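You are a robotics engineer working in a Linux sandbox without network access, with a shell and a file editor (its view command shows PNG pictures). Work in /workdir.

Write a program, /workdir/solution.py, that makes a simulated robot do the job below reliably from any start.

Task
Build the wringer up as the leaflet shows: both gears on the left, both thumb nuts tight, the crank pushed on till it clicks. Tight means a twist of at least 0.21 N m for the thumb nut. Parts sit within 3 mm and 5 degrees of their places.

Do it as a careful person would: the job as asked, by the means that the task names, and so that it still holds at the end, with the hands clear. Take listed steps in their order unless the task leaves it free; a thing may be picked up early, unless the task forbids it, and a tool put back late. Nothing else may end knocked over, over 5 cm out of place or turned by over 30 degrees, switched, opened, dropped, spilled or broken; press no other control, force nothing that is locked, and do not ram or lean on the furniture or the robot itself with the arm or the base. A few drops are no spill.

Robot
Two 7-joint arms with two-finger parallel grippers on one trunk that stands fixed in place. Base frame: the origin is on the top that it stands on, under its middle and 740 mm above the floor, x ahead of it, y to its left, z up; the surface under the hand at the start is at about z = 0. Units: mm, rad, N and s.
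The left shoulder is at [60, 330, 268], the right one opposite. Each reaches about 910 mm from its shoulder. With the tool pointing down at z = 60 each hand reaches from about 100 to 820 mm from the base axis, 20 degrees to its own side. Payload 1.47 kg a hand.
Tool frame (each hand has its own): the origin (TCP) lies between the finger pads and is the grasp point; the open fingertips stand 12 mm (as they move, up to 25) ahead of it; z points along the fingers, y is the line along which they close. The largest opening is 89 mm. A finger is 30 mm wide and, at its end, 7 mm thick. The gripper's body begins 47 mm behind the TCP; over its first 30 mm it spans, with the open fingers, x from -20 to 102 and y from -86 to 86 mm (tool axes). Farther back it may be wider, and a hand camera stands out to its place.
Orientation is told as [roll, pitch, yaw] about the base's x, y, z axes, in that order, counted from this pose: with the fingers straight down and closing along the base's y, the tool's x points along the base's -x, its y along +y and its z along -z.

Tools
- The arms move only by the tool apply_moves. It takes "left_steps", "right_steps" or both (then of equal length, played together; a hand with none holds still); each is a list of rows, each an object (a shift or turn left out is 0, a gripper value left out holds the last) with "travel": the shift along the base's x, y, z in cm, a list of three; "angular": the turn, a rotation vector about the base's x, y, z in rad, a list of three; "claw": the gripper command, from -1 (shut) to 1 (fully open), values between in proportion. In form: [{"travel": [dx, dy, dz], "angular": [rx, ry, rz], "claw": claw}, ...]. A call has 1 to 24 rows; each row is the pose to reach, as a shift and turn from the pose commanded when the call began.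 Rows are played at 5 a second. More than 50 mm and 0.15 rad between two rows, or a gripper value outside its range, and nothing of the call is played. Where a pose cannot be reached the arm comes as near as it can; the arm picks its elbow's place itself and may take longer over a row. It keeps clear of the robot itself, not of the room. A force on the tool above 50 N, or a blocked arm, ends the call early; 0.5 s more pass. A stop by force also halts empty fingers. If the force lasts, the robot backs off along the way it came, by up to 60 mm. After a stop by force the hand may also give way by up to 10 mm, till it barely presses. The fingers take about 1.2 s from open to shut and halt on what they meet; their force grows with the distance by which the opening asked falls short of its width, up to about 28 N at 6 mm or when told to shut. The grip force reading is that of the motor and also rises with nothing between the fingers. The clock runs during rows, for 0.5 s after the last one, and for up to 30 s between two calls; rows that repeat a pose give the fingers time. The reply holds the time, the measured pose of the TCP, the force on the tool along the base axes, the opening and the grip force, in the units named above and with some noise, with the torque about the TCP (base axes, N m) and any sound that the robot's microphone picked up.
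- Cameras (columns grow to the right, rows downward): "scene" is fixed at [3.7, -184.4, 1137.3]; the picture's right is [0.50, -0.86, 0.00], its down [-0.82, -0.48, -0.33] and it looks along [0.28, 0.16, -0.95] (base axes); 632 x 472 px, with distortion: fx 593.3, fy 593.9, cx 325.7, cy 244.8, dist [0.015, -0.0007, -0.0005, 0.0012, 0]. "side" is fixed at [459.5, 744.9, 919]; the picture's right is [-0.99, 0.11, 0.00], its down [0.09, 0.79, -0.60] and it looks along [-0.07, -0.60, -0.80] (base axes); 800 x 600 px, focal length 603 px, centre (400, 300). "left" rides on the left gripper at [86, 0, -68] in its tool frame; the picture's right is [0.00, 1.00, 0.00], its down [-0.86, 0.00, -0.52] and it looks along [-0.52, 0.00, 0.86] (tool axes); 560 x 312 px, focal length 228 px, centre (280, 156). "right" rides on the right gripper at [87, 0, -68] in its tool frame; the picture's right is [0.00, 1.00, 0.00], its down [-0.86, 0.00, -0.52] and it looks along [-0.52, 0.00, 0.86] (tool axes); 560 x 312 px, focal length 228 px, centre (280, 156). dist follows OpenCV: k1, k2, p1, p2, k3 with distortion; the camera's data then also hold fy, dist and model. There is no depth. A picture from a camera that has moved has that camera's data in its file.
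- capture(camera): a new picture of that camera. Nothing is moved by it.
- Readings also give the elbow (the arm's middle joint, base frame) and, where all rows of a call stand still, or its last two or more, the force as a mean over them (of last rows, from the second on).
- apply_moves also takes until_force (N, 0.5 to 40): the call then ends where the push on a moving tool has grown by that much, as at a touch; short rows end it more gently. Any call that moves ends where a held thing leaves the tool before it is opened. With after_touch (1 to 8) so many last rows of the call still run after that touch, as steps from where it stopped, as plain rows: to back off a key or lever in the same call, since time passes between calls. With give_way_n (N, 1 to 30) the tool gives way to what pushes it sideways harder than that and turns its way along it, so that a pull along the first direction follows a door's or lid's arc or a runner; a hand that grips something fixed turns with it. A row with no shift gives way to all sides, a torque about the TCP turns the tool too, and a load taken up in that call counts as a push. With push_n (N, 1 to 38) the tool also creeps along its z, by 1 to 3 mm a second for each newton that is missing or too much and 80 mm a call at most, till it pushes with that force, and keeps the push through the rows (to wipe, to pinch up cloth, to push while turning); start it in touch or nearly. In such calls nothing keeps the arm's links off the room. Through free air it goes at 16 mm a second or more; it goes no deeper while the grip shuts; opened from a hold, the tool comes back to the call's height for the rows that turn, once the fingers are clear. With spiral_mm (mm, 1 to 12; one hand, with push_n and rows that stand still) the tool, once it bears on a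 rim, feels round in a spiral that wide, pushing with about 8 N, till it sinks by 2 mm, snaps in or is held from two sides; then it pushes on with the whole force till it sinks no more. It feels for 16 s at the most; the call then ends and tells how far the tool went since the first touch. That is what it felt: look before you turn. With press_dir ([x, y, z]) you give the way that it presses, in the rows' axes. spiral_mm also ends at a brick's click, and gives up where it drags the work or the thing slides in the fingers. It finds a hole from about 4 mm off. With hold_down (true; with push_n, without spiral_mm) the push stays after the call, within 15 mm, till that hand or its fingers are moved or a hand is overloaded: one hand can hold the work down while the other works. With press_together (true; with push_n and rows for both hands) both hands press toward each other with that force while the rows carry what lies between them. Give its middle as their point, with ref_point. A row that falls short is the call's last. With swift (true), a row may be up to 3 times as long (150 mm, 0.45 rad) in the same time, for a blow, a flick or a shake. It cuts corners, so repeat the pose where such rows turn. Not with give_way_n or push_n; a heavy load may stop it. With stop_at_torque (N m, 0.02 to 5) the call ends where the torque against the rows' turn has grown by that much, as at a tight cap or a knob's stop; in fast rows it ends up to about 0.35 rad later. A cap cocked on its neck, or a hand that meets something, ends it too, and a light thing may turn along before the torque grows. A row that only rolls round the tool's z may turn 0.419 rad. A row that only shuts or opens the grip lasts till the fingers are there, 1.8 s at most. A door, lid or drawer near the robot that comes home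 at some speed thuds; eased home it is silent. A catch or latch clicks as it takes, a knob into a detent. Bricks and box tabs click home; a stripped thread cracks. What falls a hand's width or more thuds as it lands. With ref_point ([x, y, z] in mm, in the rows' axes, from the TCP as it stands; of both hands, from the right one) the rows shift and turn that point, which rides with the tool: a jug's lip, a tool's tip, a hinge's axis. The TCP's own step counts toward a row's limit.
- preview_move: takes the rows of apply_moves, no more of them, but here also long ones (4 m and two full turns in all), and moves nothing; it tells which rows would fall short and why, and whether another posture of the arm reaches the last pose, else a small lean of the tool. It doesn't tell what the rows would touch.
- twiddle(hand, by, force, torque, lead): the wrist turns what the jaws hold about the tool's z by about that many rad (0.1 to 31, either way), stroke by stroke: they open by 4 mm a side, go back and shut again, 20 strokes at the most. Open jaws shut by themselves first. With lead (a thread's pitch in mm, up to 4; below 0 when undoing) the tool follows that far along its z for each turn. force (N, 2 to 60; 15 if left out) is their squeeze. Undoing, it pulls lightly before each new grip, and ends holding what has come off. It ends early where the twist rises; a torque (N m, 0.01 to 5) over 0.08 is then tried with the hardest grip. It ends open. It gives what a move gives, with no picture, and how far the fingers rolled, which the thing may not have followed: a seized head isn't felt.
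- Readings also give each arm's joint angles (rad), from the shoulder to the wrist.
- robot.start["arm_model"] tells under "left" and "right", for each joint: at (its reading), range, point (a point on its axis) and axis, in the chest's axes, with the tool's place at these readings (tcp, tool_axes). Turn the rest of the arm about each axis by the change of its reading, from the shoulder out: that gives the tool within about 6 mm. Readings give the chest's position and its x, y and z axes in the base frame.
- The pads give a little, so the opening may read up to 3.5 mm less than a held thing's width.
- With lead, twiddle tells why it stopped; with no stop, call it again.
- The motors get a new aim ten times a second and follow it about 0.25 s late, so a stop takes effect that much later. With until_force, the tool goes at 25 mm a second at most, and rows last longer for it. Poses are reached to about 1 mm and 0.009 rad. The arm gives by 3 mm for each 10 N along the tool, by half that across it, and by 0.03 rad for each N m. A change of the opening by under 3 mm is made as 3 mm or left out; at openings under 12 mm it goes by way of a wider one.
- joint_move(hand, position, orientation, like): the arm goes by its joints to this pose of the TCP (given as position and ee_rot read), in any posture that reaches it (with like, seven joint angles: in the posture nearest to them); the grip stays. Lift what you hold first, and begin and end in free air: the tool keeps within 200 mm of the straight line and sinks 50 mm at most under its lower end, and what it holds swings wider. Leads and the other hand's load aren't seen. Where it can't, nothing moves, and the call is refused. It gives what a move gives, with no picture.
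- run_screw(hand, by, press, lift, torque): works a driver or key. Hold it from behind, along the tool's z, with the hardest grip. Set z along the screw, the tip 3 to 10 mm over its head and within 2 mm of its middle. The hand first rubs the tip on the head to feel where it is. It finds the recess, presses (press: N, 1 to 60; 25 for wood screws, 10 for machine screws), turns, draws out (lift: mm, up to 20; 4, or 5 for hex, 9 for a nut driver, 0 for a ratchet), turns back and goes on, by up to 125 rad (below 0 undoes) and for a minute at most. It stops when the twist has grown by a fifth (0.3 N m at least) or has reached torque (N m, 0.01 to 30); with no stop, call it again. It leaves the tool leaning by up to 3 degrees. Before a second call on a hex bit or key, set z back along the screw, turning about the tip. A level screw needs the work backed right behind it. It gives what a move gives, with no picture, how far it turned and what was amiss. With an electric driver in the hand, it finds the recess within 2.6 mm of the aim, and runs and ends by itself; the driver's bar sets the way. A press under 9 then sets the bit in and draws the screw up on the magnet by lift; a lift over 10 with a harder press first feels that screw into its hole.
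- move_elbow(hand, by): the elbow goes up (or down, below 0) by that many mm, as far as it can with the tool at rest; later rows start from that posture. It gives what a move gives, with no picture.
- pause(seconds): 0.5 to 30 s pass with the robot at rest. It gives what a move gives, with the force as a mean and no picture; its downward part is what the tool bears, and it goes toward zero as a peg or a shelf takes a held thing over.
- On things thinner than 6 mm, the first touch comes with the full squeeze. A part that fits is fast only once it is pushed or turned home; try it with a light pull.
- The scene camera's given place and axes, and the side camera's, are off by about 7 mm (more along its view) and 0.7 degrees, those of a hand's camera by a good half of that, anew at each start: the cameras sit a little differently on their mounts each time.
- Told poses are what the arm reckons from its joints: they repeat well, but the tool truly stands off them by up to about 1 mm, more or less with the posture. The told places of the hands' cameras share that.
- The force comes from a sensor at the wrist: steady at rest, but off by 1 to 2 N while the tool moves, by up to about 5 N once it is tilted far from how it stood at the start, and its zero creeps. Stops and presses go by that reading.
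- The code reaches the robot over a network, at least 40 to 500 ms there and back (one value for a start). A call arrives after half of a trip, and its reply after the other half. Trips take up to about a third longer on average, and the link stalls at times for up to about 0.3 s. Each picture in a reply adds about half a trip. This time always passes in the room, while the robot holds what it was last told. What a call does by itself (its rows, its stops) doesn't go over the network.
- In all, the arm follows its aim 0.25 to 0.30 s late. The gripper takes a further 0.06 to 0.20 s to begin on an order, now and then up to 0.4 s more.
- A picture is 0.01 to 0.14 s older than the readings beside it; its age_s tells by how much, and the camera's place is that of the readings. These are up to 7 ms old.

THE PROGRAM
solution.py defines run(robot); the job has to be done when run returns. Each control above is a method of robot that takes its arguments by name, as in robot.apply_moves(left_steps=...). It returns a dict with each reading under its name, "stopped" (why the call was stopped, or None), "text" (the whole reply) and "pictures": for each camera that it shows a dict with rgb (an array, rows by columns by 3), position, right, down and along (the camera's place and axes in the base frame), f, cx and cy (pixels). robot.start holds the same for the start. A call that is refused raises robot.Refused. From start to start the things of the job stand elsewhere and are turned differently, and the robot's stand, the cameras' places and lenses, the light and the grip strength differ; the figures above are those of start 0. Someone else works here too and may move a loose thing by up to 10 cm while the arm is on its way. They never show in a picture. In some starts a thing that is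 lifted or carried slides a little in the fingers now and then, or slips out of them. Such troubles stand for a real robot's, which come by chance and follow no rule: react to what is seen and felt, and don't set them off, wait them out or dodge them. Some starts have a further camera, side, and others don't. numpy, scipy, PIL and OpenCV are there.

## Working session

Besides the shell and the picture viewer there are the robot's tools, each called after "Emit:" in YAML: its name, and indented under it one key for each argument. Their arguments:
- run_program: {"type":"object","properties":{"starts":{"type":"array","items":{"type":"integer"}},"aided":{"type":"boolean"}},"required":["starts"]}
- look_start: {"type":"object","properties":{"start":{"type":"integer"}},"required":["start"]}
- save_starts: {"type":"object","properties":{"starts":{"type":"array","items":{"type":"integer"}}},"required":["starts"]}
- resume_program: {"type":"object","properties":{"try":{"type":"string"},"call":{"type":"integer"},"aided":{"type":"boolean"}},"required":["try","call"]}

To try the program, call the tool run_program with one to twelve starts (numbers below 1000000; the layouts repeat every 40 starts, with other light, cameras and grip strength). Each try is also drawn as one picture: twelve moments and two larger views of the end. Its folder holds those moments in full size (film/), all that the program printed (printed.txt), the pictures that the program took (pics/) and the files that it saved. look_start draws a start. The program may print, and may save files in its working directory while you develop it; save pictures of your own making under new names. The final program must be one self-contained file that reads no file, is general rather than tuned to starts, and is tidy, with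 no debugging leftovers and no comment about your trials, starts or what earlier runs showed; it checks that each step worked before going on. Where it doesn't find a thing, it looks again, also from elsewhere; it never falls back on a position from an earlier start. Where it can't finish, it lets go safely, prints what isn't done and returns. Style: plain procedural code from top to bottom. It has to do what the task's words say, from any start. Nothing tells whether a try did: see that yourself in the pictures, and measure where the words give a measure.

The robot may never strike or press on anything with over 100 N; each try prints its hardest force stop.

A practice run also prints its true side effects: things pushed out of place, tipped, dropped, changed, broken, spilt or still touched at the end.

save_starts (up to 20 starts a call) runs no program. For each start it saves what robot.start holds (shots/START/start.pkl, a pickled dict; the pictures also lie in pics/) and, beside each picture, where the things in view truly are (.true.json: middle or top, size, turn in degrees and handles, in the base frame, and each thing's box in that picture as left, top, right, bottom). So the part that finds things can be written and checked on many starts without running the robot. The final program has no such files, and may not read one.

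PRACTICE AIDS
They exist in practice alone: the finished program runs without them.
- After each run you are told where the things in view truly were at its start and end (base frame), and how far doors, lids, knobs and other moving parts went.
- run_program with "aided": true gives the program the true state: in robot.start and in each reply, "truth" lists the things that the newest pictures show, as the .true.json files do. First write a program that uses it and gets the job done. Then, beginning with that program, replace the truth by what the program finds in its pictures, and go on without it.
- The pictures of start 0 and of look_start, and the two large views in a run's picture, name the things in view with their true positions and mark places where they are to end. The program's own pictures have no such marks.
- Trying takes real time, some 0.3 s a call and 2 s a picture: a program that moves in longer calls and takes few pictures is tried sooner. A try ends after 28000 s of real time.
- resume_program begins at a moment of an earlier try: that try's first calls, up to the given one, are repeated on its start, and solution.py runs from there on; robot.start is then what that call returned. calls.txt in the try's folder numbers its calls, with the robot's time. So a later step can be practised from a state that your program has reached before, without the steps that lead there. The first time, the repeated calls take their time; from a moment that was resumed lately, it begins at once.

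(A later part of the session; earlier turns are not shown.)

```bash
cd /workdir; cat src/40_see.py src/45_map.py
```

```text
# ---------------------------------------------------------------- pictures

# Hue and its leeway in degrees, and the saturation from which a colour counts, against the table's grey.
COLOURS = {GREEN: (135, 36, 0.22), BRASS: (36, 16, 0.36), BLUE: (222, 24, 0.34), RED: (5, 11, 0.45),
           ORANGE: (19, 8, 0.5), TAN: (31, 9, 0.36), CREAM: (44, 22, 0.12)}
OPPONENTS = np.array([[0.25, 0.25, 0.25], [1.2, -1.2, 0], [0.5, 0.5, -1]], np.float32).T


def told_camera(picture):
    return pose(picture["position"], squared_up([picture["right"], picture["down"], picture["along"]]))


def outlook(hand, *moves):
    """Where a hand's camera is and what of the robot stands before it, now or after moves of hands to joints."""
    stance = {side: joints_of(side) for side in HANDS}
    tools, widths = {side: tool_of(side) for side in HANDS}, {side: opening_of(side) for side in HANDS}
    for side, joints in moves:
        stance[side], tools[side] = joints, tool_poses(world.arms[side], joints[None])[0]
        widths[side] = widths[side] if world.load[side] else WIDE_OPEN
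    arms = [placed_balls(side, stance[side][None], np.zeros((0, 4))) for side in HANDS]
    return Record(hand=hand, tool=tools[hand], camera=tools[hand] @ world.lenses[hand] @ world.mounts[hand],
                  **world.optics[hand],
                  screens=[Record(shape=gripper(round(widths[side]), side != hand), pose=tools[side])
                           for side in HANDS],
                  balls=np.vstack([np.column_stack([points[0], radii]) for points, radii in arms]))


def make_view(hand, picture):
    """The outlook with its picture, whose colours are set against the table's grey."""
    rgb = cv2.GaussianBlur(picture["rgb"].astype(np.float32), (0, 0), 0.7) + 2
    level = rgb.mean(2)
    grey = (np.abs(np.log(rgb / level[..., None])).max(2) < 0.16) & (level > 60) & (rgb.max(2) < 245)
    if grey.sum() > 500:
        rgb = rgb / np.median(rgb[grey & (level >= np.median(level[grey]))], 0)
    else:
        rgb = rgb / np.percentile(level, 80)
    view = outlook(hand)
    view.told = told_camera(picture)
    view.camera = view.told @ world.mounts[hand]
    view.hsv, view.opponent, view.likeness = cv2.cvtColor(np.float32(rgb), cv2.COLOR_RGB2HSV), rgb @ OPPONENTS, {}
    view.glare = np.clip(level / 25 - 7.9, 0, 1) * np.clip(view.hsv[..., 2] * 8 - 9, 0, 1)
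    return view


def snap(*hands):
    act("pause", seconds=0.5)
    return [make_view(hand, world.robot.capture(camera=hand)["pictures"][hand]) for hand in hands]


def likeness(view, tint):
    """From 0 to 1, how well each pixel suits a tint."""
    if tint not in view.likeness:
        hue, saturation, value = view.hsv.transpose(2, 0, 1)
        if tint in COLOURS:
            wanted, leeway, least = COLOURS[tint]
            off = ((hue - wanted + 180) % 360 - 180) / leeway
            suits = np.exp(-off ** 4) * np.clip(saturation / least * 1.4 - 0.8, 0, 1) * np.clip(value * 14 - 0.8, 0, 1)
        else:
            suits = np.clip(value * 5 - 0.8, 0, 1)
        if tint in (BRASS, RED, TAN, CREAM):
            suits = np.maximum(suits, view.glare)
        if tint in (STEEL, CREAM, WHITE):
            suits = suits * np.clip(5 - saturation * 10, 0, 1)
        view.likeness[tint] = (np.clip(2 - value * 3, 0, 1) if tint == DARK else suits).astype(np.float32)
    return view.likeness[tint]


def project(view, points):
    local = carry(invert(view.camera), points)
    depth = np.maximum(local[..., 2], 1e-3)
    return local[..., :2] / depth[..., None] * view.focal + view.centre, depth


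def on_level(view, pixels, height):
    """Where the rays through these pixels come down to a height."""
    rays = np.column_stack([(pixels - view.centre) / view.focal, np.ones(len(pixels))]) @ view.camera[:3, :3].T
    eye = view.camera[:3, 3]
    return eye + rays * ((eye[2] - height) / np.maximum(-rays[:, 2], 1e-3))[:, None]


def sample(image, pixels):
    return map_coordinates(image, [pixels[..., 1], pixels[..., 0]], order=1, mode="nearest")


def in_sight(view, points, things, rim=4):
    """Which points lie in the picture with neither the robot nor one of the things before them."""
    pixels, depth = project(view, points)
    seen = (depth > 25) & (pixels > rim).all(1) & (pixels < view.size - 1 - rim).all(1)
    eye = view.camera[:3, 3]
    for grow, group in ((0.8, view.screens), (-0.2, things)):
        for thing in group:
            back = invert(thing.pose)
            seen[seen] = ~blocked(thing.shape, carry(back, eye), carry(back, points[seen]), grow)
    rays, centres = points[seen] - eye, view.balls[:, :3] - eye
    length = np.linalg.norm(rays, axis=1, keepdims=True)
    along = np.clip(rays @ centres.T / length, 0, length)
    seen[seen] = ((centres ** 2).sum(1) - along * (2 * rays @ centres.T / length - along)
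                  > (view.balls[:, 3] + 4) ** 2).all(1)
    return seen


# ---------------------------------------------------------------- fitting solids to edges

def visible_edges(view, thing, others, spacing=2.5):
    """Points along the edges of a thing that the view shows, with their normals in the picture."""
    shape, eye = thing.shape, carry(invert(thing.pose), view.camera[:3, 3])
    rows = np.vstack([creases(shape), limbs(shape, eye)])
    pixel = np.linalg.norm(rows[:, :3] - eye, axis=1) / view.focal
    rows = rows[np.diff(np.floor(np.cumsum(np.minimum(EDGE_STEP / pixel / spacing, 1))), prepend=0) > 0]
    rows = rows[in_sight(view, carry(thing.pose, rows[:, :3]), [thing, *others])]
    rays = rows[:, :3] - eye
    across = np.cross(unit(rays), rows[:, 3:6])
    weight = np.linalg.norm(across, axis=1)
    across = unit(across * np.sign((across * rows[:, 6:9]).sum(1, keepdims=True)))
    pixel = np.linalg.norm(rays, axis=1, keepdims=True) / view.focal
    contour, near_contour = (~blocked(shape, eye, eye + 3 * (rays + across * step), 0) for step in (0.3, 3 * pixel))
    use = (contour | ~near_contour) & (weight > 0.25)
    points = carry(thing.pose, rows[use, :3])
    pixels, depth = project(view, points)
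    along = unit(project(view, points + 0.1 * rows[use, 3:6] @ thing.pose[:3, :3].T)[0] - pixels)
    normal = along[:, ::-1] * [1, -1]
    outward = project(view, points + 0.1 * across[use] @ thing.pose[:3, :3].T)[0] - pixels
    normal *= np.sign((normal * outward).sum(1, keepdims=True))
    slope = np.column_stack([normal * view.focal, -(normal * (pixels - view.centre)).sum(1)]) / depth[:, None]
    return Record(points=points, pixels=pixels, normal=normal, slope=slope @ view.camera[:3, :3].T,
                  tint=rows[use, 9].astype(int), contour=contour[use],
                  weight=weight[use] * np.where(contour[use], 1, 0.5) * np.clip(EDGE_STEP / pixel[use, 0] / 2, 1, 2))


def edge_profiles(view, edges, reach):
    """For steps along each normal: where exactly an edge peaks there, and how much it looks like the thing's."""
    steps = np.arange(-reach - 2, reach + 2.1, 0.5)
    pixels = edges.pixels[:, None] + steps[:, None] * edges.normal[:, None]
    colour = np.stack([sample(view.opponent[..., channel], pixels) for channel in range(3)], 2)
    suits = np.zeros(pixels.shape[:2])
    for tint in set(edges.tint):
        suits[edges.tint == tint] = sample(likeness(view, tint), pixels[edges.tint == tint])
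    change = np.linalg.norm(colour[:, 4:-2] - colour[:, 2:-4], axis=2)
    before, here, after = change[:, :-2], change[:, 1:-1], change[:, 2:]
    inner, outer = suits[:, :-8], suits[:, 8:]
    lone = (edges.contour & (edges.tint != WHITE) & (edges.tint != STEEL))[:, None]
    strength = here / np.clip(colour[:, 4:-4, 0] + 0.3, 0.5, 1)
    strength = np.clip(strength / 0.08 - 0.2, 0, 1) * (0.7 + 0.3 * np.minimum(strength / 0.25, 1))
    merit = (here >= before) & (here > after)
    merit = merit * strength * np.minimum(1.3 * inner, 1) * (1 - 0.6 * outer * lone)
    return steps[4:-4] + 0.25 * (before - after) / np.minimum(before - 2 * here + after, -1e-6), merit


def twist_rows(edges, pivot):
    """How far each edge point moves in the picture for a shift and a turn in the pivot's axes."""
    axes = pivot[:3, :3]
    return np.hstack([edges.slope @ axes, np.cross(edges.points - pivot[:3, 3], edges.slope) @ axes])


def leeway(mm, degrees):
    return np.concatenate([np.broadcast_to(mm, 3), np.radians(np.broadcast_to(degrees, 3))])


def fit(views, thing, spread, reaches, pivot=None, anchors=(), others=(), view_spread=(0.05, 0.01),
        mount_spread=(0.01, 0.005)):
    """Moves a thing, the hands and their cameras, each within its spread, till the edges suit the pictures.

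    spread holds in the pivot's axes. The anchors stand still and lend their edges; the others only hide.
    A thing in a hand goes with that hand's view. Gives the thing's pose, the share of its outline that
    the pictures bear out, its uncertainty and the corrections of the cameras' mounts.
    """
    pivot = pose(middle(thing)) if pivot is None else pivot
    spreads = np.concatenate([spread] + [leeway(*mount_spread)] * 2 + [leeway(*view_spread)] * len(views))
    change = np.zeros((len(spreads) // 6, 6))
    links = [[(3 + index, view.tool), (1 + HANDS.index(view.hand), view.camera)] for index, view in enumerate(views)]
    own_links = [link[0] for link, view in zip(links, views) if view.hand == getattr(thing, "hand", None)][-1:]
    own_links.append((0, pivot))

    def moved(start, chain):
        for block, about in chain[::-1]:
            start = nudge(about, change[block]) @ invert(about) @ start
        return start

    for reach in reaches:
        now = Record(shape=thing.shape, pose=moved(thing.pose, own_links))
        rows, found, merit, weight, outline = [], [], [], [], []
        for view, chain in zip(views, links):
            view = Record(**{**vars(view), "camera": moved(view.camera, chain)})
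            for subject in (now, *anchors):
                edges = visible_edges(view, subject, [one for one in (now, *anchors, *others) if one is not subject],
                                      2.5 if subject is now else 5)
                block_rows = np.zeros((len(edges.points), *change.shape))
                for sign, (block, about) in [(-1, link) for link in chain] + [(1, link) for link in own_links]:
                    if sign < 0 or subject is now:
                        block_rows[:, block] += sign * twist_rows(edges, about)
                places, merits = edge_profiles(view, edges, reach)
                rows.append(block_rows.reshape(-1, len(spreads)))
                found.append(places)
                merit.append(merits)
                weight.append(edges.weight * np.where(edges.tint == STEEL, 0.4, 1))
                outline.append(edges.contour * np.where(edges.tint == thing.shape.tint[0], 1, 0.5) * (subject is now))
        rows, found, merit, weight, outline = map(np.concatenate, (rows, found, merit, weight, outline))
        step, every = np.zeros(len(spreads)), np.arange(len(rows))
        for width in reach * np.array([0.6, 0.5, 0.4, 0.3]):
            scores = merit * np.exp(-0.5 * ((found - (rows @ step)[:, None]) / width) ** 2)
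            best = scores.argmax(1)
            weighted = rows.T * (weight * scores[every, best] / max(width, 0.8) ** 2)
            information = weighted @ rows + np.diag(spreads ** -2.0)
            step = np.linalg.solve(information, weighted @ found[every, best] - change.ravel() / spreads ** 2)
        change += step.reshape(-1, 6)
    borne = (merit * (np.abs(found - (rows @ step)[:, None]) < 1.2)).max(1, initial=0)
    return Record(pose=moved(thing.pose, own_links), support=np.minimum(borne / 0.5, 1) @ outline / (outline.sum() + 2),
                  seen=outline.sum(), doubt=np.sqrt(np.diag(np.linalg.inv(information))[:6]),
                  mounts={hand: nudge(np.eye(4), change[1 + index]) for index, hand in enumerate(HANDS)})


# ---------------------------------------------------------------- finding things

def rested(kind, down, height=0):
    """The pose of a kind that lies with this direction down, its middle over the origin."""
    axis = np.cross(down, -Z)
    tilt = turn(unit(axis) if axis.any() else Y, np.degrees(np.arccos(np.clip(down @ -Z, -1, 1))))
    points = carry(tilt, hulls(kind.shape).reshape(-1, 3))
    centre = carry(tilt, (kind.shape.low + kind.shape.high) / 2)
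    return shift(-centre[0], -centre[1], height - points[:, 2].min()) @ tilt


def open_ground(view, things, within=950):
    """The pixels that show the table's level with nothing known before it."""
    columns, lines = np.meshgrid(*(np.arange(1.5, size, 4) for size in view.size))
    points = on_level(view, np.column_stack([columns.ravel(), lines.ravel()]), 11)
    free = in_sight(view, points, things, 0) & (np.linalg.norm(points - view.camera[:3, 3], axis=1) < within)
    return cv2.resize(free.reshape(lines.shape).astype(np.float32), tuple(view.size)) > 0.99


def brightness(view, tint):
    """A picture in which things of a tint stand out as bright."""
    if tint in (WHITE, CREAM):
        pale = np.log(view.hsv[..., 2] + 0.15) * 2.5 + likeness(view, CREAM) * 0.3
        return pale - 2 * (1 - likeness(view, WHITE))
    return likeness(view, tint)


def outline_match(view, kind, free, place, lies, slide):
    """Slides each way to lie over the level around a place; gives for each the best score and its pose.

    The score is the share of the outline that lies on a step up to the kind's colour.
    """
    eye, size = view.camera[:3, 3], np.linalg.norm(kind.shape.high - kind.shape.low)
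    cell = max(project(view, place)[1] / view.focal * 0.8, size / 90)
    pieces = hulls(kind.shape)[kind.shape.tint == kind.tint]
    outlines = []
    for lie in lies:
        rays = carry(shift(*place[:2]) @ lie, pieces) - eye
        outlines.append((eye + rays * (place[2] - eye[2]) / np.minimum(rays[..., 2:], -20) - place)[..., :2] / cell)
    half, margin = int(min(np.abs(outlines).max(), 120)) + 2, int(slide / cell) + 1
    grid = np.arange(-half - margin, half + margin + 1) * cell
    pixels = project(view, place + np.stack([*np.meshgrid(grid, grid), np.zeros((len(grid),) * 2)], 2))[0]
    pixels = pixels.astype(np.float32)
    flat = cv2.remap(brightness(view, kind.tint), pixels, None, cv2.INTER_LINEAR, borderMode=cv2.BORDER_REPLICATE)
    known = cv2.remap(free.astype(np.float32), pixels, None, cv2.INTER_LINEAR)
    down, right = np.gradient(cv2.GaussianBlur(flat, (0, 0), 0.8))
    scale = known / np.maximum(np.hypot(down, right), 0.14)
    flux = -np.gradient(down * scale, axis=0) - np.gradient(right * scale, axis=1)
    filled = (np.clip(flat, 0, 1) - 1) * known if kind.tint in COLOURS and kind.tint != CREAM else 0 * flat
    results = []
    for lie, outline in zip(lies, outlines):
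        stencil = np.zeros((2 * half + 1,) * 2, np.uint8)
        for piece in outline:
            cv2.fillConvexPoly(stencil, cv2.convexHull(np.round((piece + half) * 16).astype(np.int32)), 1, shift=4)
        stencil = cv2.GaussianBlur(stencil.astype(np.float32), (0, 0), 0.6)
        length = np.hypot(*np.gradient(stencil)).sum() + 1
        scores = cv2.matchTemplate(flux / length + filled / (stencil.sum() + 1), stencil, cv2.TM_CCORR)
        line, column = np.unravel_index(scores.argmax(), scores.shape)
        results.append((float(scores.max()), shift(*place[:2] + (np.array([column, line]) - margin) * cell) @ lie))
    return results


def detect(view, kind, free, near, lie, angles, slide):
    """The best score and pose of a thing of this kind that lies so near a place."""
    found = shift(*near[:2]) @ lie
    for turns, reach in ((angles, slide), ((-6, -3, 0, 3, 6) if len(angles) > 1 else (0,), 8)):
        place = middle(Record(shape=kind.shape, pose=found))
        lies = [turn(Z, angle) @ shift(*-place[:2]) @ found for angle in turns]
        score, found = max(outline_match(view, kind, free, place, lies, reach), key=lambda one: one[0])
    return score, found


def search_upright(views, kind, xs, ys):
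    """Tries a large thing at each place of a grid, facing the robot, and fits it where its edges step most."""
    rows = creases(kind.shape)
    rows = rows[rows[:, 9] == kind.tint]
    rows = rows[::len(rows) // 90]
    pairs = np.stack([rows[:, :3] - 7 * rows[:, 6:9], rows[:, :3] + 7 * rows[:, 6:9]])
    grid = np.array([(x, y, 0) for x in xs for y in ys], np.float32)
    images = [np.pad(np.where(open_ground(view, [], 1e9), brightness(view, kind.tint), np.nan), 1,
                     constant_values=np.nan) for view in views]
    best = -np.inf, None
    for angle in range(-12, 13, 3):
        lie, total = turn(Z, angle) @ rested(kind, kind.rests[0]), 0
        for view, image in zip(views, images):
            pixels = project(view, carry(lie, pairs)[:, :, None] + grid)[0]
            pixels = np.clip(pixels + 1.5, 0, view.size + 1).astype(int)
            inner, outer = image[pixels[..., 1], pixels[..., 0]]
            total = total + np.nansum(np.clip(inner - outer, -0.5, 0.5), 0)
        best = max(best, (total.max(), pose(grid[total.argmax()]) @ lie), key=lambda one: one[0])
    return fit(views, Record(shape=kind.shape, pose=best[1]), leeway((10, 10, 1), (0.2, 0.2, 3)), (6, 4, 3, 2),
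               mount_spread=(2, 0.3))


def plan_look(target, reach, span, aside_of):
    """Plans for a steep, clear view of the ground within span of the target, well aside of some cameras."""
    ground = target + span * np.array([X, Y, -X, -Y, 0 * X])
    plans = []
    for farther, dip in ((1, 80), (1, 62), (1.3, 80), (1, 48), (1.3, 60), (1.6, 72), (1.5, 42)):
        for plan in aims("left", target, [(reach * farther, dip)]) + aims("right", target, [(reach * farther, dip)]):
            view = outlook(plan.hand, (plan.hand, plan.track[0]))
            view.screens = [view.screens[HANDS.index(plan.hand)]]
            if all(unit(target - camera[:3, 3]) @ view.camera[:3, 2] < 0.86 for camera in aside_of):
                plan.hidden = 1 - in_sight(view, ground, tall_things()).mean()
                plan.cost += 4 * plan.hidden + farther - dip / 40
                plans.append(plan)
        if any(plan.hidden == 0 for plan in plans):
            break
    return sorted(plans, key=effort)


# ---------------------------------------------------------------- the map of the table

def new_part(kind, place=None):
    return Record(kind=kind, shape=kind.shape, pose=place, hand=None, sure=False, fitted=False, support=0)


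def is_large(kind):
    return np.max(kind.shape.high - kind.shape.low) > 60


def heading_of(matrix):
    return np.degrees(np.arctan2(-matrix[0, 1], matrix[1, 1]))


def tall_things(without=None):
    return [thing for thing in obstacles(without) if thing.shape.high[2] > 45]


def map_cells(height):
    xs, ys = np.arange(0, 800, MAP_CELL), world.frame.pose[1, 3] + np.arange(-WORK_SPAN, WORK_SPAN, MAP_CELL)
    return np.stack(np.broadcast_arrays(xs[:, None], ys, float(height)), 2)


def overhead(views, height):
    """The mean of the views as seen from straight above, sharp at one height, without the known things."""
    points, total, weights = map_cells(height), 0, 1e-9
    for view in views:
        pixels, depth = project(view, points)
        pixels = pixels.astype(np.float32)
        weight = cv2.remap(open_ground(view, obstacles()).astype(np.float32), pixels, None, cv2.INTER_LINEAR)
        weight = (weight * (depth > 50) * (300 / np.maximum(depth, 100)) ** 2)[..., None]
        total = total + weight * cv2.remap(cv2.cvtColor(view.hsv, cv2.COLOR_HSV2RGB), pixels, None, cv2.INTER_LINEAR)
        weights = weights + weight
    return Record(points=points, known=weights[..., 0] > 0.01, likeness={}, glare=0,
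                  hsv=cv2.cvtColor(np.float32(total / weights), cv2.COLOR_RGB2HSV))


def table_top(views):
    """Which cells of the map lie on the table."""
    plan = overhead(views, 0)
    grey = cv2.erode(np.uint8(plan.known & (plan.hsv[..., 1] < 0.3)), np.ones((5, 5), np.uint8))
    outline = max(cv2.findContours(grey, cv2.RETR_EXTERNAL, cv2.CHAIN_APPROX_SIMPLE)[0], key=cv2.contourArea)
    return cv2.fillConvexPoly(0 * grey, cv2.convexHull(outline), 1) > 0


def leads(views, kind):
    """Places where the map shows a patch of a kind's colour and size, the likeliest first."""
    points = carry(rested(kind, kind.rests[0], kind.rack), hulls(kind.shape)[kind.shape.tint == kind.tint])
    extent, large = np.ptp(points, axis=(0, 1))[:2], is_large(kind)
    plan = overhead(views, points[..., 2].mean() if large else 10)
    bright = brightness(plan, kind.tint)
    if kind.tint in (WHITE, CREAM):
        bright = np.clip(bright - np.median(bright[plan.known]), -0.2, 1)
    bright, extent = np.float32(bright * plan.known * world.table), extent if large else np.minimum(extent, 20)
    scores = []
    for angle in range(0, 180, 6 if large else 180):
        core, whole = (cv2.fillConvexPoly(np.zeros((121, 121), np.float32), np.int32(
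            cv2.boxPoints(((60, 60), extent / MAP_CELL + rim, angle)).round()), 1) for rim in (0, 9))
        scores.append(cv2.filter2D(bright, -1, core / core.sum() - 0.7 * (whole - core) / (whole - core).sum()))
    scores, places = np.max(scores, 0), []
    while len(places) < 12 and scores.max() > 0.08:
        places.append(plan.points[np.unravel_index(scores.argmax(), scores.shape)])
        scores[np.linalg.norm(plan.points - places[-1], axis=2) < (40 if large else 26)] = 0
    return places


def showing(views, thing, most=4):
    """The nearest views in which a good part of the thing is in sight."""
    points = carry(thing.pose, balls(thing.shape)[:, :3])
    shares = [in_sight(view, points, tall_things(thing)).mean() for view in views]
    ranges = [apart(view.camera, thing.pose) / max(share, 0.01) for view, share in zip(views, shares)]
    return [views[index] for index in np.argsort(ranges)[:most] if shares[index] > 0.3]


def examine(views, part, reaches=(5, 3, 2), slide=6):
    """Fits a lying part to the views that show it."""
    views, part.support = showing(views, part), 0
    if views:
        loose = part.kind is BOARD
        upright = pose(middle(part)) @ turn(Z, heading_of(part.pose))
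        spread = leeway((slide, slide, 2 if loose else 0.4), (0.7, 2, 4) if loose else (0.5, 0.5, 10))
        result = fit(views, part, spread, reaches, upright, others=tall_things(part), view_spread=(0.6, 0.08))
        part.pose, part.support = result.pose, result.support


def identify(views, place, kinds):
    """The part, of one of these kinds and lying in any way, that suits the views best near a place."""
    guesses = []
    for view, kind in itertools.product(views, kinds):
        free, slide = open_ground(view, obstacles()), 38 if is_large(kind) else 22
        centre = pose(kind.shape.centre[kind.shape.tint == kind.tint].mean(0))
        for down, height in itertools.product(kind.rests, {kind.rack, 0}):
            angles = np.arange(0, max(kind.turns, 1) if down @ Z < -0.99 else 360, 10)
            score, found = detect(view, kind, free, place, rested(kind, down, height), angles, slide)
            guesses.append((score, new_part(kind, found)))
            if kind.turns == 360:
                about = pose((found @ centre)[:3, 3])
                guesses.append((score, new_part(kind, about @ HALF_TURNS[1] @ invert(about) @ found)))
    parts = [part for _, part in sorted(guesses, key=lambda guess: -guess[0])[:6 * len(views)]]
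    for part in parts:
        examine(views, part)
    return max(parts, key=lambda part: part.support + 0.04 * part.pose[2, 2])


def missing(kinds):
    return [part for part in world.parts if part.kind in kinds and not part.sure]


def claim(found):
    """Enters a sighting in the map, with the rack that it lies on."""
    for part in missing([found.kind])[:1]:
        part.pose, part.support, part.sure = found.pose, found.support, True
        if part.kind.turns == 180 and part.pose[1, 1] < 0:
            part.pose = part.pose @ HALF_TURNS[1]
        level = pose(part.pose[:3, 3]) @ turn(Z, heading_of(part.pose))
        if part.kind.rack and carry(part.pose, corners(part.shape))[:, 2].min() > 7:
            world.racks.append(Record(shape=CRADLE if part.kind in (DRIVEN, TOP) else RACK, pose=level))


def look_closely(place, kinds):
    """Looks at a place, from up to three sides, till it is clear what lies there; gives the views."""
    views = []
    for enough in (0.86, 0.74, 0.62):
        more = view_from(plan_look(place, 280 if is_large(kinds[0]) else 200, 25, [view.camera for view in views]))
        if not more:
            break
        views += more
        found = identify(views, place, kinds)
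        if found.support > enough:
            claim(found)
        if not 0.25 + 0.1 * len(views) < found.support <= enough:
            break
    return views


def follow_leads(views):
    fresh = []
    for kinds in FAMILIES:
        if views and missing(kinds):
            for place in leads(views, kinds[0])[:len(missing(kinds)) + 2]:
                if missing(kinds) and room(place[None], 0, [part for part in world.parts if part.sure]) > 4:
                    fresh += look_closely(place, kinds)
    return fresh


def survey(centre, scatter):
    """Views of the whole table from high above."""
    views = []
    for hand in HANDS:
        side = np.sign(world.arms[hand].shoulder[1])
        for x, y in ((190, 560), (470, 500), (470, 170), (200, 130)):
            target = np.array([x, centre + side * y, 0]) + world.dice.uniform(-1, 1, 3) * [scatter, scatter, 0]
            views += view_from(sorted(aims(hand, target, ((450, 85), (520, 70))), key=effort))
        park(hand)
    return views


def calibrate(views):
    """Looks at the frame from very different sides, to learn how the cameras sit on the hands."""
    for hand in HANDS:
        plans = aims(hand, middle(world.frame), ((290, 55), (300, 85), (380, 45), (480, 35)))
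        chosen = sorted(plans, key=effort)[:1]
        while len(chosen) < min(5, len(plans)):
            chosen.append(max(plans, key=lambda plan: min(
                np.linalg.norm(difference(plan.path[0], other.path[0])[1]) for other in chosen) - 0.5 * plan.cost))
        views += [view for plan in chosen for view in view_from([plan])]
        park(hand)
    result = fit(views, world.frame, leeway((5, 5, 0.6), (0.05, 0.05, 2)), (6, 4, 3, 2, 2), others=[world.leaflet],
                 view_spread=(0.5, 0.08), mount_spread=((3, 3, 6), 0.4))
    world.frame.pose, world.mounts = result.pose, result.mounts
    for view in views:
        view.camera = view.told @ world.mounts[view.hand]


def map_table():
    """Finds the frame, the leaflet and the parts. What lies beyond them is kept clear of, unseen."""
    unknown = Record(shape=solid([box(220, 1200, -1500, 1500, 0, 270, DARK)]), pose=np.eye(4))
    world.fixtures.append(unknown)
    for hand in HANDS:
        park(hand)
    views = []
    for scatter in (0, 80, 120):
        views += survey(0, scatter)
        frame = search_upright(views, FRAME, np.arange(150, 650, 10), np.arange(-600, 600, 10))
        x, y = frame.pose[:2, 3]
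        leaflet = search_upright(views, LEAFLET, x + np.arange(100, 500, 10), y + np.arange(-300, 300, 10))
        if min(frame.support, leaflet.support) > 0.4:
            break
    else:
        raise Setback("the frame and its leaflet were not found")
    world.frame = Record(shape=FRAME.shape, pose=frame.pose)
    world.leaflet = Record(shape=LEAFLET_STAND, pose=shift(*leaflet.pose[:2, 3]) @ turn(Z, heading_of(leaflet.pose)))
    unknown.shape = solid([box(220, 1200, y + side * WORK_SPAN, y + side * 2000, 0, 270, DARK) for side in BOTH])
    world.unknown, world.fixtures = [unknown], [world.fixtures[0], world.frame, world.leaflet]
    calibrate(views)
    world.table = table_top(views)
    world.parts = [new_part(kind) for kind in KINDS for _ in range(kind.count)]
    follow_leads(follow_leads(views))


def find_again(part):
    """Looks for a part where it was last known to be, and then all over the table."""
    for scatter in (None, 40, 80, 120):
        if scatter:
            views = survey(np.clip(world.frame.pose[1, 3], -200, 200), scatter)
        else:
            views = [] if part.pose is None else view_from(plan_look(middle(part) * [1, 1, 0], 360, 110, []))
        follow_leads(views)
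        if part.sure:
            return
    raise Setback(f"the {part.kind.name} was not found")
```

```bash
cd /workdir; cat src/50_hold.py src/60_fit.py src/70_run.py
```

```text
# ---------------------------------------------------------------- taking and putting down

def way_down(tool):
    """The poses by which the tool comes down to a grasp."""
    way = unit(Z - tool[:3, 2])
    return [pose(way / way[2] * height + 15 * Z) @ tool for height in (70, 25, 0)] + [tool]


def leaning(plan):
    return 0.04 * np.degrees(np.arccos(min(-plan.path[-1][2, 2], 1)))


def reaches(hand, hold, part, lies):
    """The plans that bring the open hand round a part, for each of the poses in which it might lie."""
    things, plans = obstacles(part) + world.racks + world.unknown, []
    for lie in lies:
        for spare, gap, price in ((16, 5, 0), (11, 1.5, 1), (8, 0, 3)):
            path, rows = way_down(lie @ hold.pose), hand_balls(hold.width + spare)
            if hand_fits(path, rows, things, gap):
                plan = posture(hand, path, rows, things, gap)
                if plan:
                    plans.append(Record(**vars(plan) | {"cost": plan.cost + price + leaning(plan) / 2}, hold=hold,
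                                        opening=hold.width + spare, lie=lie))
                    break
    return plans


def fittings(hand, hold, step):
    """The plans that bring a part, so held, to its place in the wringer."""
    plans = []
    for twin in step.kind.twins:
        path = [tool_at(step, twin, invert(hold.pose), stop) for stop in step.stops]
        plan = posture(hand, path, hand_balls(hold.width + 7), obstacles() + world.unknown, 0,
                       spare=1.2 if step.kind is NUT else 0)
        if plan:
            plans.append(Record(**vars(plan) | {"cost": plan.cost + leaning(plan)}, twin=twin))
    return plans


def tool_at(step, twin, grip, stop):
    """Where the tool is when the part in it is so many mm short of its release."""
    return world.frame.pose @ pose(step.way * stop) @ step.release @ twin @ invert(grip)


def best_pair(firsts, seconds):
    """The cost of the two plans that go best together, and those plans; or None."""
    pairs = [(first.cost + second.cost + 0.25 * np.abs(first.track[0] - second.track[0]).max(), first, second)
             for first in firsts for second in seconds]
    return min(pairs, key=lambda pair: pair[0], default=None)


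def plan_transfer(part, lie, offers):
    """The best way to take a part that lies so and to fit it with the same grip, or None."""
    if lie[:3, :3] @ part.kind.ready @ -Z < 0.96:
        return None
    lies = [lie @ twin for twin in part.kind.twins]
    pairs = [best_pair(reaches(hand, hold, part, lies), plans) for hand, hold, plans in offers]
    return min(filter(None, pairs), key=lambda pair: pair[0], default=None)


def go_in(plan):
    """Moves to the start of a plan whose path leads in among things, and notes the way out."""
    go(plan)
    world.way_out[plan.hand] = plan.path


def come_out(hand):
    """Leaves by the way that the hand came in."""
    path, world.way_out[hand] = world.way_out[hand], None
    if path:
        way = unit(path[0][:3, 3] - path[-1][:3, 3])
        left = (path[0][:3, 3] - tool_of(hand)[:3, 3]) @ way
        if left > 30:
            glide(hand, pose(18 * unit(path[-2][:3, 3] - path[-1][:3, 3])) @ world.commanded[hand], 8, guard=25)
        if left > 3:
            glide(hand, pose(way * ((path[0][:3, 3] - tool_of(hand)[:3, 3]) @ way)) @ world.commanded[hand], 14)


def pick_up(part, plan):
    hand, hold, expected = plan.hand, plan.hold, part.pose
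    set_opening(hand, plan.opening)
    go_in(plan)
    examine(snap(hand), part, (8, 5, 3, 2))
    if part.support < 0.6 or apart(part.pose, expected) > 8:
        part.pose, part.sure = expected, False
        raise Setback(f"the {part.kind.name} is not where it was")
    plan.lie = part.pose @ invert(expected) @ plan.lie
    tool = plan.lie @ hold.pose
    arrived = all(glide(hand, stop, 10, guard=7) for stop in way_down(tool)[1:])
    if not arrived:
        if apart(tool_of(hand), tool) > 3:
            part.sure = False
            if not world.reading["stopped"]:
                world.shunned[hand].append(plan.track[0])
            raise Setback(f"the fingers met something on their way to the {part.kind.name}")
        glide(hand, shift(z=0.7) @ tool_of(hand))
    set_opening(hand, 0)
    if not hold.width - 4.5 < opening_of(hand) < hold.width + 3:
        part.sure = False
        set_opening(hand, plan.opening)
        raise Setback(f"the {part.kind.name} was not caught")
    world.load[hand], part.hand, part.width, part.home = part, hand, opening_of(hand), plan
    part.grip = shift(z=(tool[:3, 3] - tool_of(hand)[:3, 3]) @ tool[:3, 2]) @ invert(hold.pose)
    come_out(hand)


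def put_down(part, plan):
    hand = part.hand
    go_in(plan)
    path = way_down(plan.lie @ invert(part.grip))
    glide(hand, path[2], 10, guard=6)
    glide(hand, shift(z=-2) @ path[-1], 3, guard=3)
    let_go(part, sure=False)
    set_opening(hand, plan.opening)
    come_out(hand)
    look_closely(middle(part), [part.kind])


def loose_holds(part):
    """Ways to take a part as it lies, only to move it, the most upright first."""
    for lean, twin, (centre, closing, width) in itertools.product(
            (0, 20, -20, 35, -35, 50, -50, 65, -65), part.kind.twins[:6], part.kind.pinches):
        centre, closing = carry(part.pose @ twin, np.array(centre)), (part.pose @ twin)[:3, :3] @ closing
        if abs(closing[2]) < 0.6:
            level, angle = unit(closing * [1, 1, 0]), np.radians(abs(lean))
            back = np.cross(level, Z) * (-1 if lean < 0 else 1)
            corner = centre * [1, 1, 0] + back * 15.5 * (1 - abs(lean) / 45) + Z * max(centre[2] - 10, 2)
            tips = corner - 15.5 * (np.cos(angle) * back - np.sin(angle) * Z)
            for side in BOTH:
                hold = grasp(tips, side * level, -np.cos(angle) * Z - np.sin(angle) * back, width)
                if hand_fits([hold.pose], hand_balls(width + 11), [part], -0.5):
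                    yield Record(pose=invert(part.pose) @ hold.pose, width=width)


def free_lies(part, resting):
    """Poses on the open table, near the part and the frame, for a part that rests so."""
    inner = cv2.erode(np.uint8(world.table), np.ones((41, 41), np.uint8), borderValue=0) > 0
    spots = map_cells(0)[::14, ::14][inner[::14, ::14]]
    things, rows = obstacles(part) + world.racks + world.unknown, balls(part.shape)
    spots = spots[(room(spots + 30 * Z, 0, things, 45) > 0) & (spots[:, 0] > 150)]
    order = np.linalg.norm(spots - middle(part), axis=1) + np.linalg.norm(spots - middle(world.frame), axis=1)
    for spot, angle in itertools.product(spots[np.argsort(order)[:40]], range(0, 360, 45)):
        lie = pose(spot) @ turn(Z, angle) @ resting
        if room(carry(shift(z=0.6) @ lie, rows[:, :3]), rows[:, 3], things, 25).min() > 0:
            yield lie


def takes(part, holds, lie):
    """Plans to take a part that lies so, by these holds and either hand."""
    return (plan for hold in holds for hand in HANDS for plan in reaches(hand, hold, part, [lie]))


def plan_put(part, holds, resting, serves):
    """The plans to take a part by one of the holds and to put it down, resting so, where that serves; or None."""
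    picks = list(itertools.islice(takes(part, holds, part.pose), 10))
    for lie in free_lies(part, resting) if picks else ():
        pairs = (best_pair([pick], reaches(pick.hand, pick.hold, part, [lie])) for pick in picks)
        pair = next(filter(None, pairs), None)
        if pair and serves(lie):
            return pair[1:]
    return None


def plan_relay(part, offers):
    """The plans to put a part down ready for fitting, or else where it can be turned so next; or None."""
    holds = list(loose_holds(part))
    ready, as_it_lies = rested(part.kind, part.kind.ready), rested(part.kind, -part.pose[2, :3])
    turning = [hold for hold in holds if hand_fits([ready @ hold.pose], hand_balls(hold.width + 8), [], 0)]

    def helps(lie):
        if ready[2, :3] @ as_it_lies[2, :3] > 0.8:
            return plan_transfer(part, lie @ invert(as_it_lies) @ ready, offers)
        return any(takes(part, turning, lie))

    return (plan_put(part, turning, ready, lambda lie: plan_transfer(part, lie, offers))
            or plan_put(part, holds, as_it_lies, helps))


def relay(part, offers):
    """Moves or turns a part that can't be fitted from where it lies."""
    plans = plan_relay(part, offers)
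    if plans is None:
        part.sure = False
        raise Setback(f"the {part.kind.name} can't be taken where it lies")
    pick_up(part, plans[0])
    put_down(part, plans[1])


# ---------------------------------------------------------------- fitting parts to the wringer

GRIP_LEEWAY = leeway((3, 0.7, 3), (1, 5, 1))
SLIPS = [shift(), shift(z=5), shift(x=5), shift(x=-5), turn(Y, 9), turn(Y, -9)]
SEARCH = [(0, 0), (0, 0), (2, 0), (-2, 0), (0, 1.3), (0, -1.3), (4, 0), (-4, 0)]


def near_frame(without):
    return [part for part in world.parts if part.fitted and part is not without] + [world.leaflet]


def measure_grip(part, hands):
    """Measures how the part sits in the fingers, as seen against the frame."""
    views, tool = snap(*hands), tool_of(part.hand)

    def attempt(slip, spread, reaches):
        part.pose = tool @ slip @ part.grip
        return fit(views, part, spread, reaches, tool, [world.frame], near_frame(part), (0.7, 0.1), (0.3, 0.03))

    best = attempt(shift(), GRIP_LEEWAY * [0.3, 1, 0.3, 1, 0.3, 1], (3, 3, 2))
    for slip in SLIPS if best.support < 0.8 else SLIPS[:1]:
        slipped = attempt(slip, GRIP_LEEWAY, (7, 4, 3, 2))
        if slipped.support > best.support + 0.05:
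            best = slipped
    part.support = best.support
    if best.support > 0.35:
        part.grip = invert(tool) @ best.pose
    part.pose = tool @ part.grip


def information(view, part, pivot):
    edges = visible_edges(view, part, [world.frame, *near_frame(part)])
    rows = twist_rows(edges, pivot)
    return rows.T * (edges.weight * edges.contour * np.where(edges.tint == STEEL, 0.3, 1)) @ rows


def post_watcher(part, plan):
    """Brings the other hand's camera to where it adds most to what the holding hand's camera sees."""
    hand = part.hand
    company = claimed(hand, np.vstack([plan.track, joints_of(hand)]), hand_balls(part.width + 20, part))
    levers = np.array([np.hstack([np.eye(3), np.cross(corner, np.eye(3))])
                       for corner in carry(part.grip, corners(part.shape))])
    held = {stop: Record(shape=part.shape, pose=plan.path[stop] @ part.grip) for stop in (0, 2)}
    plans = aims(OTHER[hand], middle(held[2]), list(itertools.product((165, 220, 300, 420), (12, 30, 50))), company)
    costs = 0.1 * np.array([effort(watch) for watch in plans])
    for stop, weight in ((0, 0.15), (2, 0.5)):
        tool, holding = plan.path[stop], (hand, plan.track[stop])
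        known = np.diag(GRIP_LEEWAY ** -2) + 0.3 * information(outlook(hand, holding), held[stop], tool)
        for index, watch in enumerate(plans):
            view = outlook(watch.hand, holding, (watch.hand, watch.track[0]))
            doubt = np.linalg.inv(known + information(view, held[stop], tool))
            costs[index] += weight * np.log(np.einsum("nij,jk,nik->", levers, doubt, levers))
    return go_to_any([plans[index] for index in np.argsort(costs)]) + [hand]


def line_up(part, step, twin, hands, stop, within):
    """Measures and corrects till the part stands in line at a stop, within so many mm."""
    for _ in range(3):
        measure_grip(part, hands)
        if not hand_fits([tool_at(step, twin, part.grip, 0)], hand_balls(part.width), obstacles(), -4):
            raise Setback(f"the {step.name} has slid too far in the fingers")
        target = tool_at(step, twin, part.grip, stop)
        error = np.linalg.norm(carry(target @ part.grip, corners(part.shape)) - carry(part.pose, corners(part.shape)),
                               axis=1).max()
        glide(part.hand, target, 4, guard=8)
        if error < within:
            return


def draw_back(part, step, twin, stop):
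    """Takes a held part straight back to a stop."""
    way = world.frame.pose[:3, :3] @ step.way
    left = (tool_at(step, twin, part.grip, stop) - tool_of(part.hand))[:3, 3] @ way
    glide(part.hand, pose(way * left) @ world.commanded[part.hand], 8, guard=25)


def approach(part, step, twin, hands):
    """Takes a held part from clear of the frame to just before its entry."""
    for _ in range(3):
        line_up(part, step, twin, hands, step.stops[0], 8)
        if glide(part.hand, tool_at(step, twin, part.grip, step.stops[2]), 10, guard=8):
            return
        draw_back(part, step, twin, step.stops[0])
    raise Setback(f"the {step.name} touched before its entry")


def insert(part, step, twin, hands):
    """Takes a held part from before its entry to its release, under a force guard."""
    hand, axes = part.hand, world.frame.pose[:3, :3]
    way = axes @ step.way
    for along, across in SEARCH:
        line_up(part, step, twin, hands, step.stops[2], 2.5)
        offset = tool_of(hand)[:3, :2] @ [along, across]
        offset = pose(offset - offset @ way * way)
        if along or across:
            glide(hand, offset @ tool_at(step, twin, part.grip, step.stops[2]), 4, guard=8)
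        glide(hand, offset @ tool_at(step, twin, part.grip, -0.3 * step.push), 5, guard=step.push or 8)
        if (tool_of(hand) - tool_at(step, twin, part.grip, 0))[:3, 3] @ way < 2.5:
            if step.aside:
                glide(hand, pose(axes @ X * step.aside) @ world.commanded[hand], 1)
            return
        draw_back(part, step, twin, step.stops[2])
    raise Setback(f"the {step.name} did not go in")


def tighten(hand):
    for _ in range(8):
        reply = act("twiddle", hand=hand, by=20.0, lead=1.25, torque=0.3)
        if "twist" in reply["text"]:
            return


def inspect(part, step, hands):
    """How far a part that was let go sits from its seat, in mm and degrees, and the support for that."""
    views, seat = snap(*hands), world.frame.pose @ step.seat
    results = []
    for lift in (0, 5, 10):
        part.pose = pose(step.way * lift) @ seat
        results.append(fit(views, part, leeway(2, 3), (4, 3, 2), None, [world.frame], near_frame(part), (0.7, 0.1),
                           (0.3, 0.03)))
    best = max(results, key=lambda result: result.support)
    part.pose, part.support = best.pose, best.support
    travel, spin = difference(seat, best.pose)
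    return travel, np.degrees(spin)


def fetch(step):
    """Takes up a part for a step, so that it can be fitted; gives it and the plan for fitting it."""
    spares = [part for part in world.parts if part.kind is step.kind and not part.fitted]
    offers = [(hand, hold, plans) for hand in HANDS for hold in step.kind.grasps
              if (plans := fittings(hand, hold, step))]
    for _ in range(3):
        if not any(part.sure for part in spares):
            find_again(spares[0])
        found = [part for part in spares if part.sure]
        choices = [(*pair, part) for part in found if (pair := plan_transfer(part, part.pose, offers))]
        if choices:
            _, pick, plan, part = min(choices, key=lambda choice: choice[0])
            pick_up(part, pick)
            return part, plan
        relay(found[0], offers)
    raise Setback(f"the {step.name} could not be brought to hand")


def push_on(part, step, hands):
    hand, way = part.hand, world.frame.pose[:3, :3] @ step.way
    snap(*hands)
    for force in (8, 16, 25, 38):
        glide(hand, pose(-28 * way) @ world.commanded[hand], 2, guard=max(force - abs(world.reading[hand + "_ft_force"][1]), 2))
        snap(*hands)
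        print(force, tool_of(hand)[:3, 3] - world.frame.pose[:3, 3], world.reading[hand + "_ft_force"])


def do_step(step):
    part, plan = fetch(step)
    hand, width = part.hand, part.width
    go_in(plan)
    hands = post_watcher(part, plan)
    approach(part, step, plan.twin, hands)
    insert(part, step, plan.twin, hands)
    if step.kind is CRANK:
        push_on(part, step, hands)
    let_go(part, sure=True)
    part.fitted = True
    if step.kind is NUT:
        tighten(hand)
    set_opening(hand, width + 8)
    come_out(hand)
    inspect(part, step, hands)
    part.pose = world.frame.pose @ step.seat


# ---------------------------------------------------------------- the job

def free_hands():
    """Draws the hands back and puts what they hold where it was taken from."""
    for hand in HANDS * 2:
        with contextlib.suppress(Setback):
            come_out(hand)
            if world.load[hand]:
                put_down(world.load[hand], world.load[hand].home)


def complete(step):
    for _ in range(8):
        try:
            return do_step(step)
        except Setback as trouble:
            print(f"{step.name}: {trouble}")
            free_hands()
            if any(world.load.values()):
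                break
    raise Setback(f"the {step.name} could not be fitted")


def retire(hand):
    """Sets down what a hand still holds, below where it is, and parks the arm."""
    with contextlib.suppress(Setback):
        part = world.load[hand]
        if part:
            above = world.commanded[hand]
            glide(hand, shift(z=-above[2, 3]) @ above, 10, guard=4)
            let_go(part, sure=False)
            set_opening(hand, part.width + 10)
            glide(hand, above, 10, guard=15)
    with contextlib.suppress(Setback):
        park(hand)


def run(robot):
    wake_up(robot)
    steps = list(STEPS)
    try:
        map_table()
        while steps:
            complete(steps[0])
            steps.pop(0)
    except Setback as trouble:
        print(f"Giving up: {trouble}. Not done: {', '.join(step.name for step in steps)}.")
    for hand in HANDS:
        retire(hand)
```

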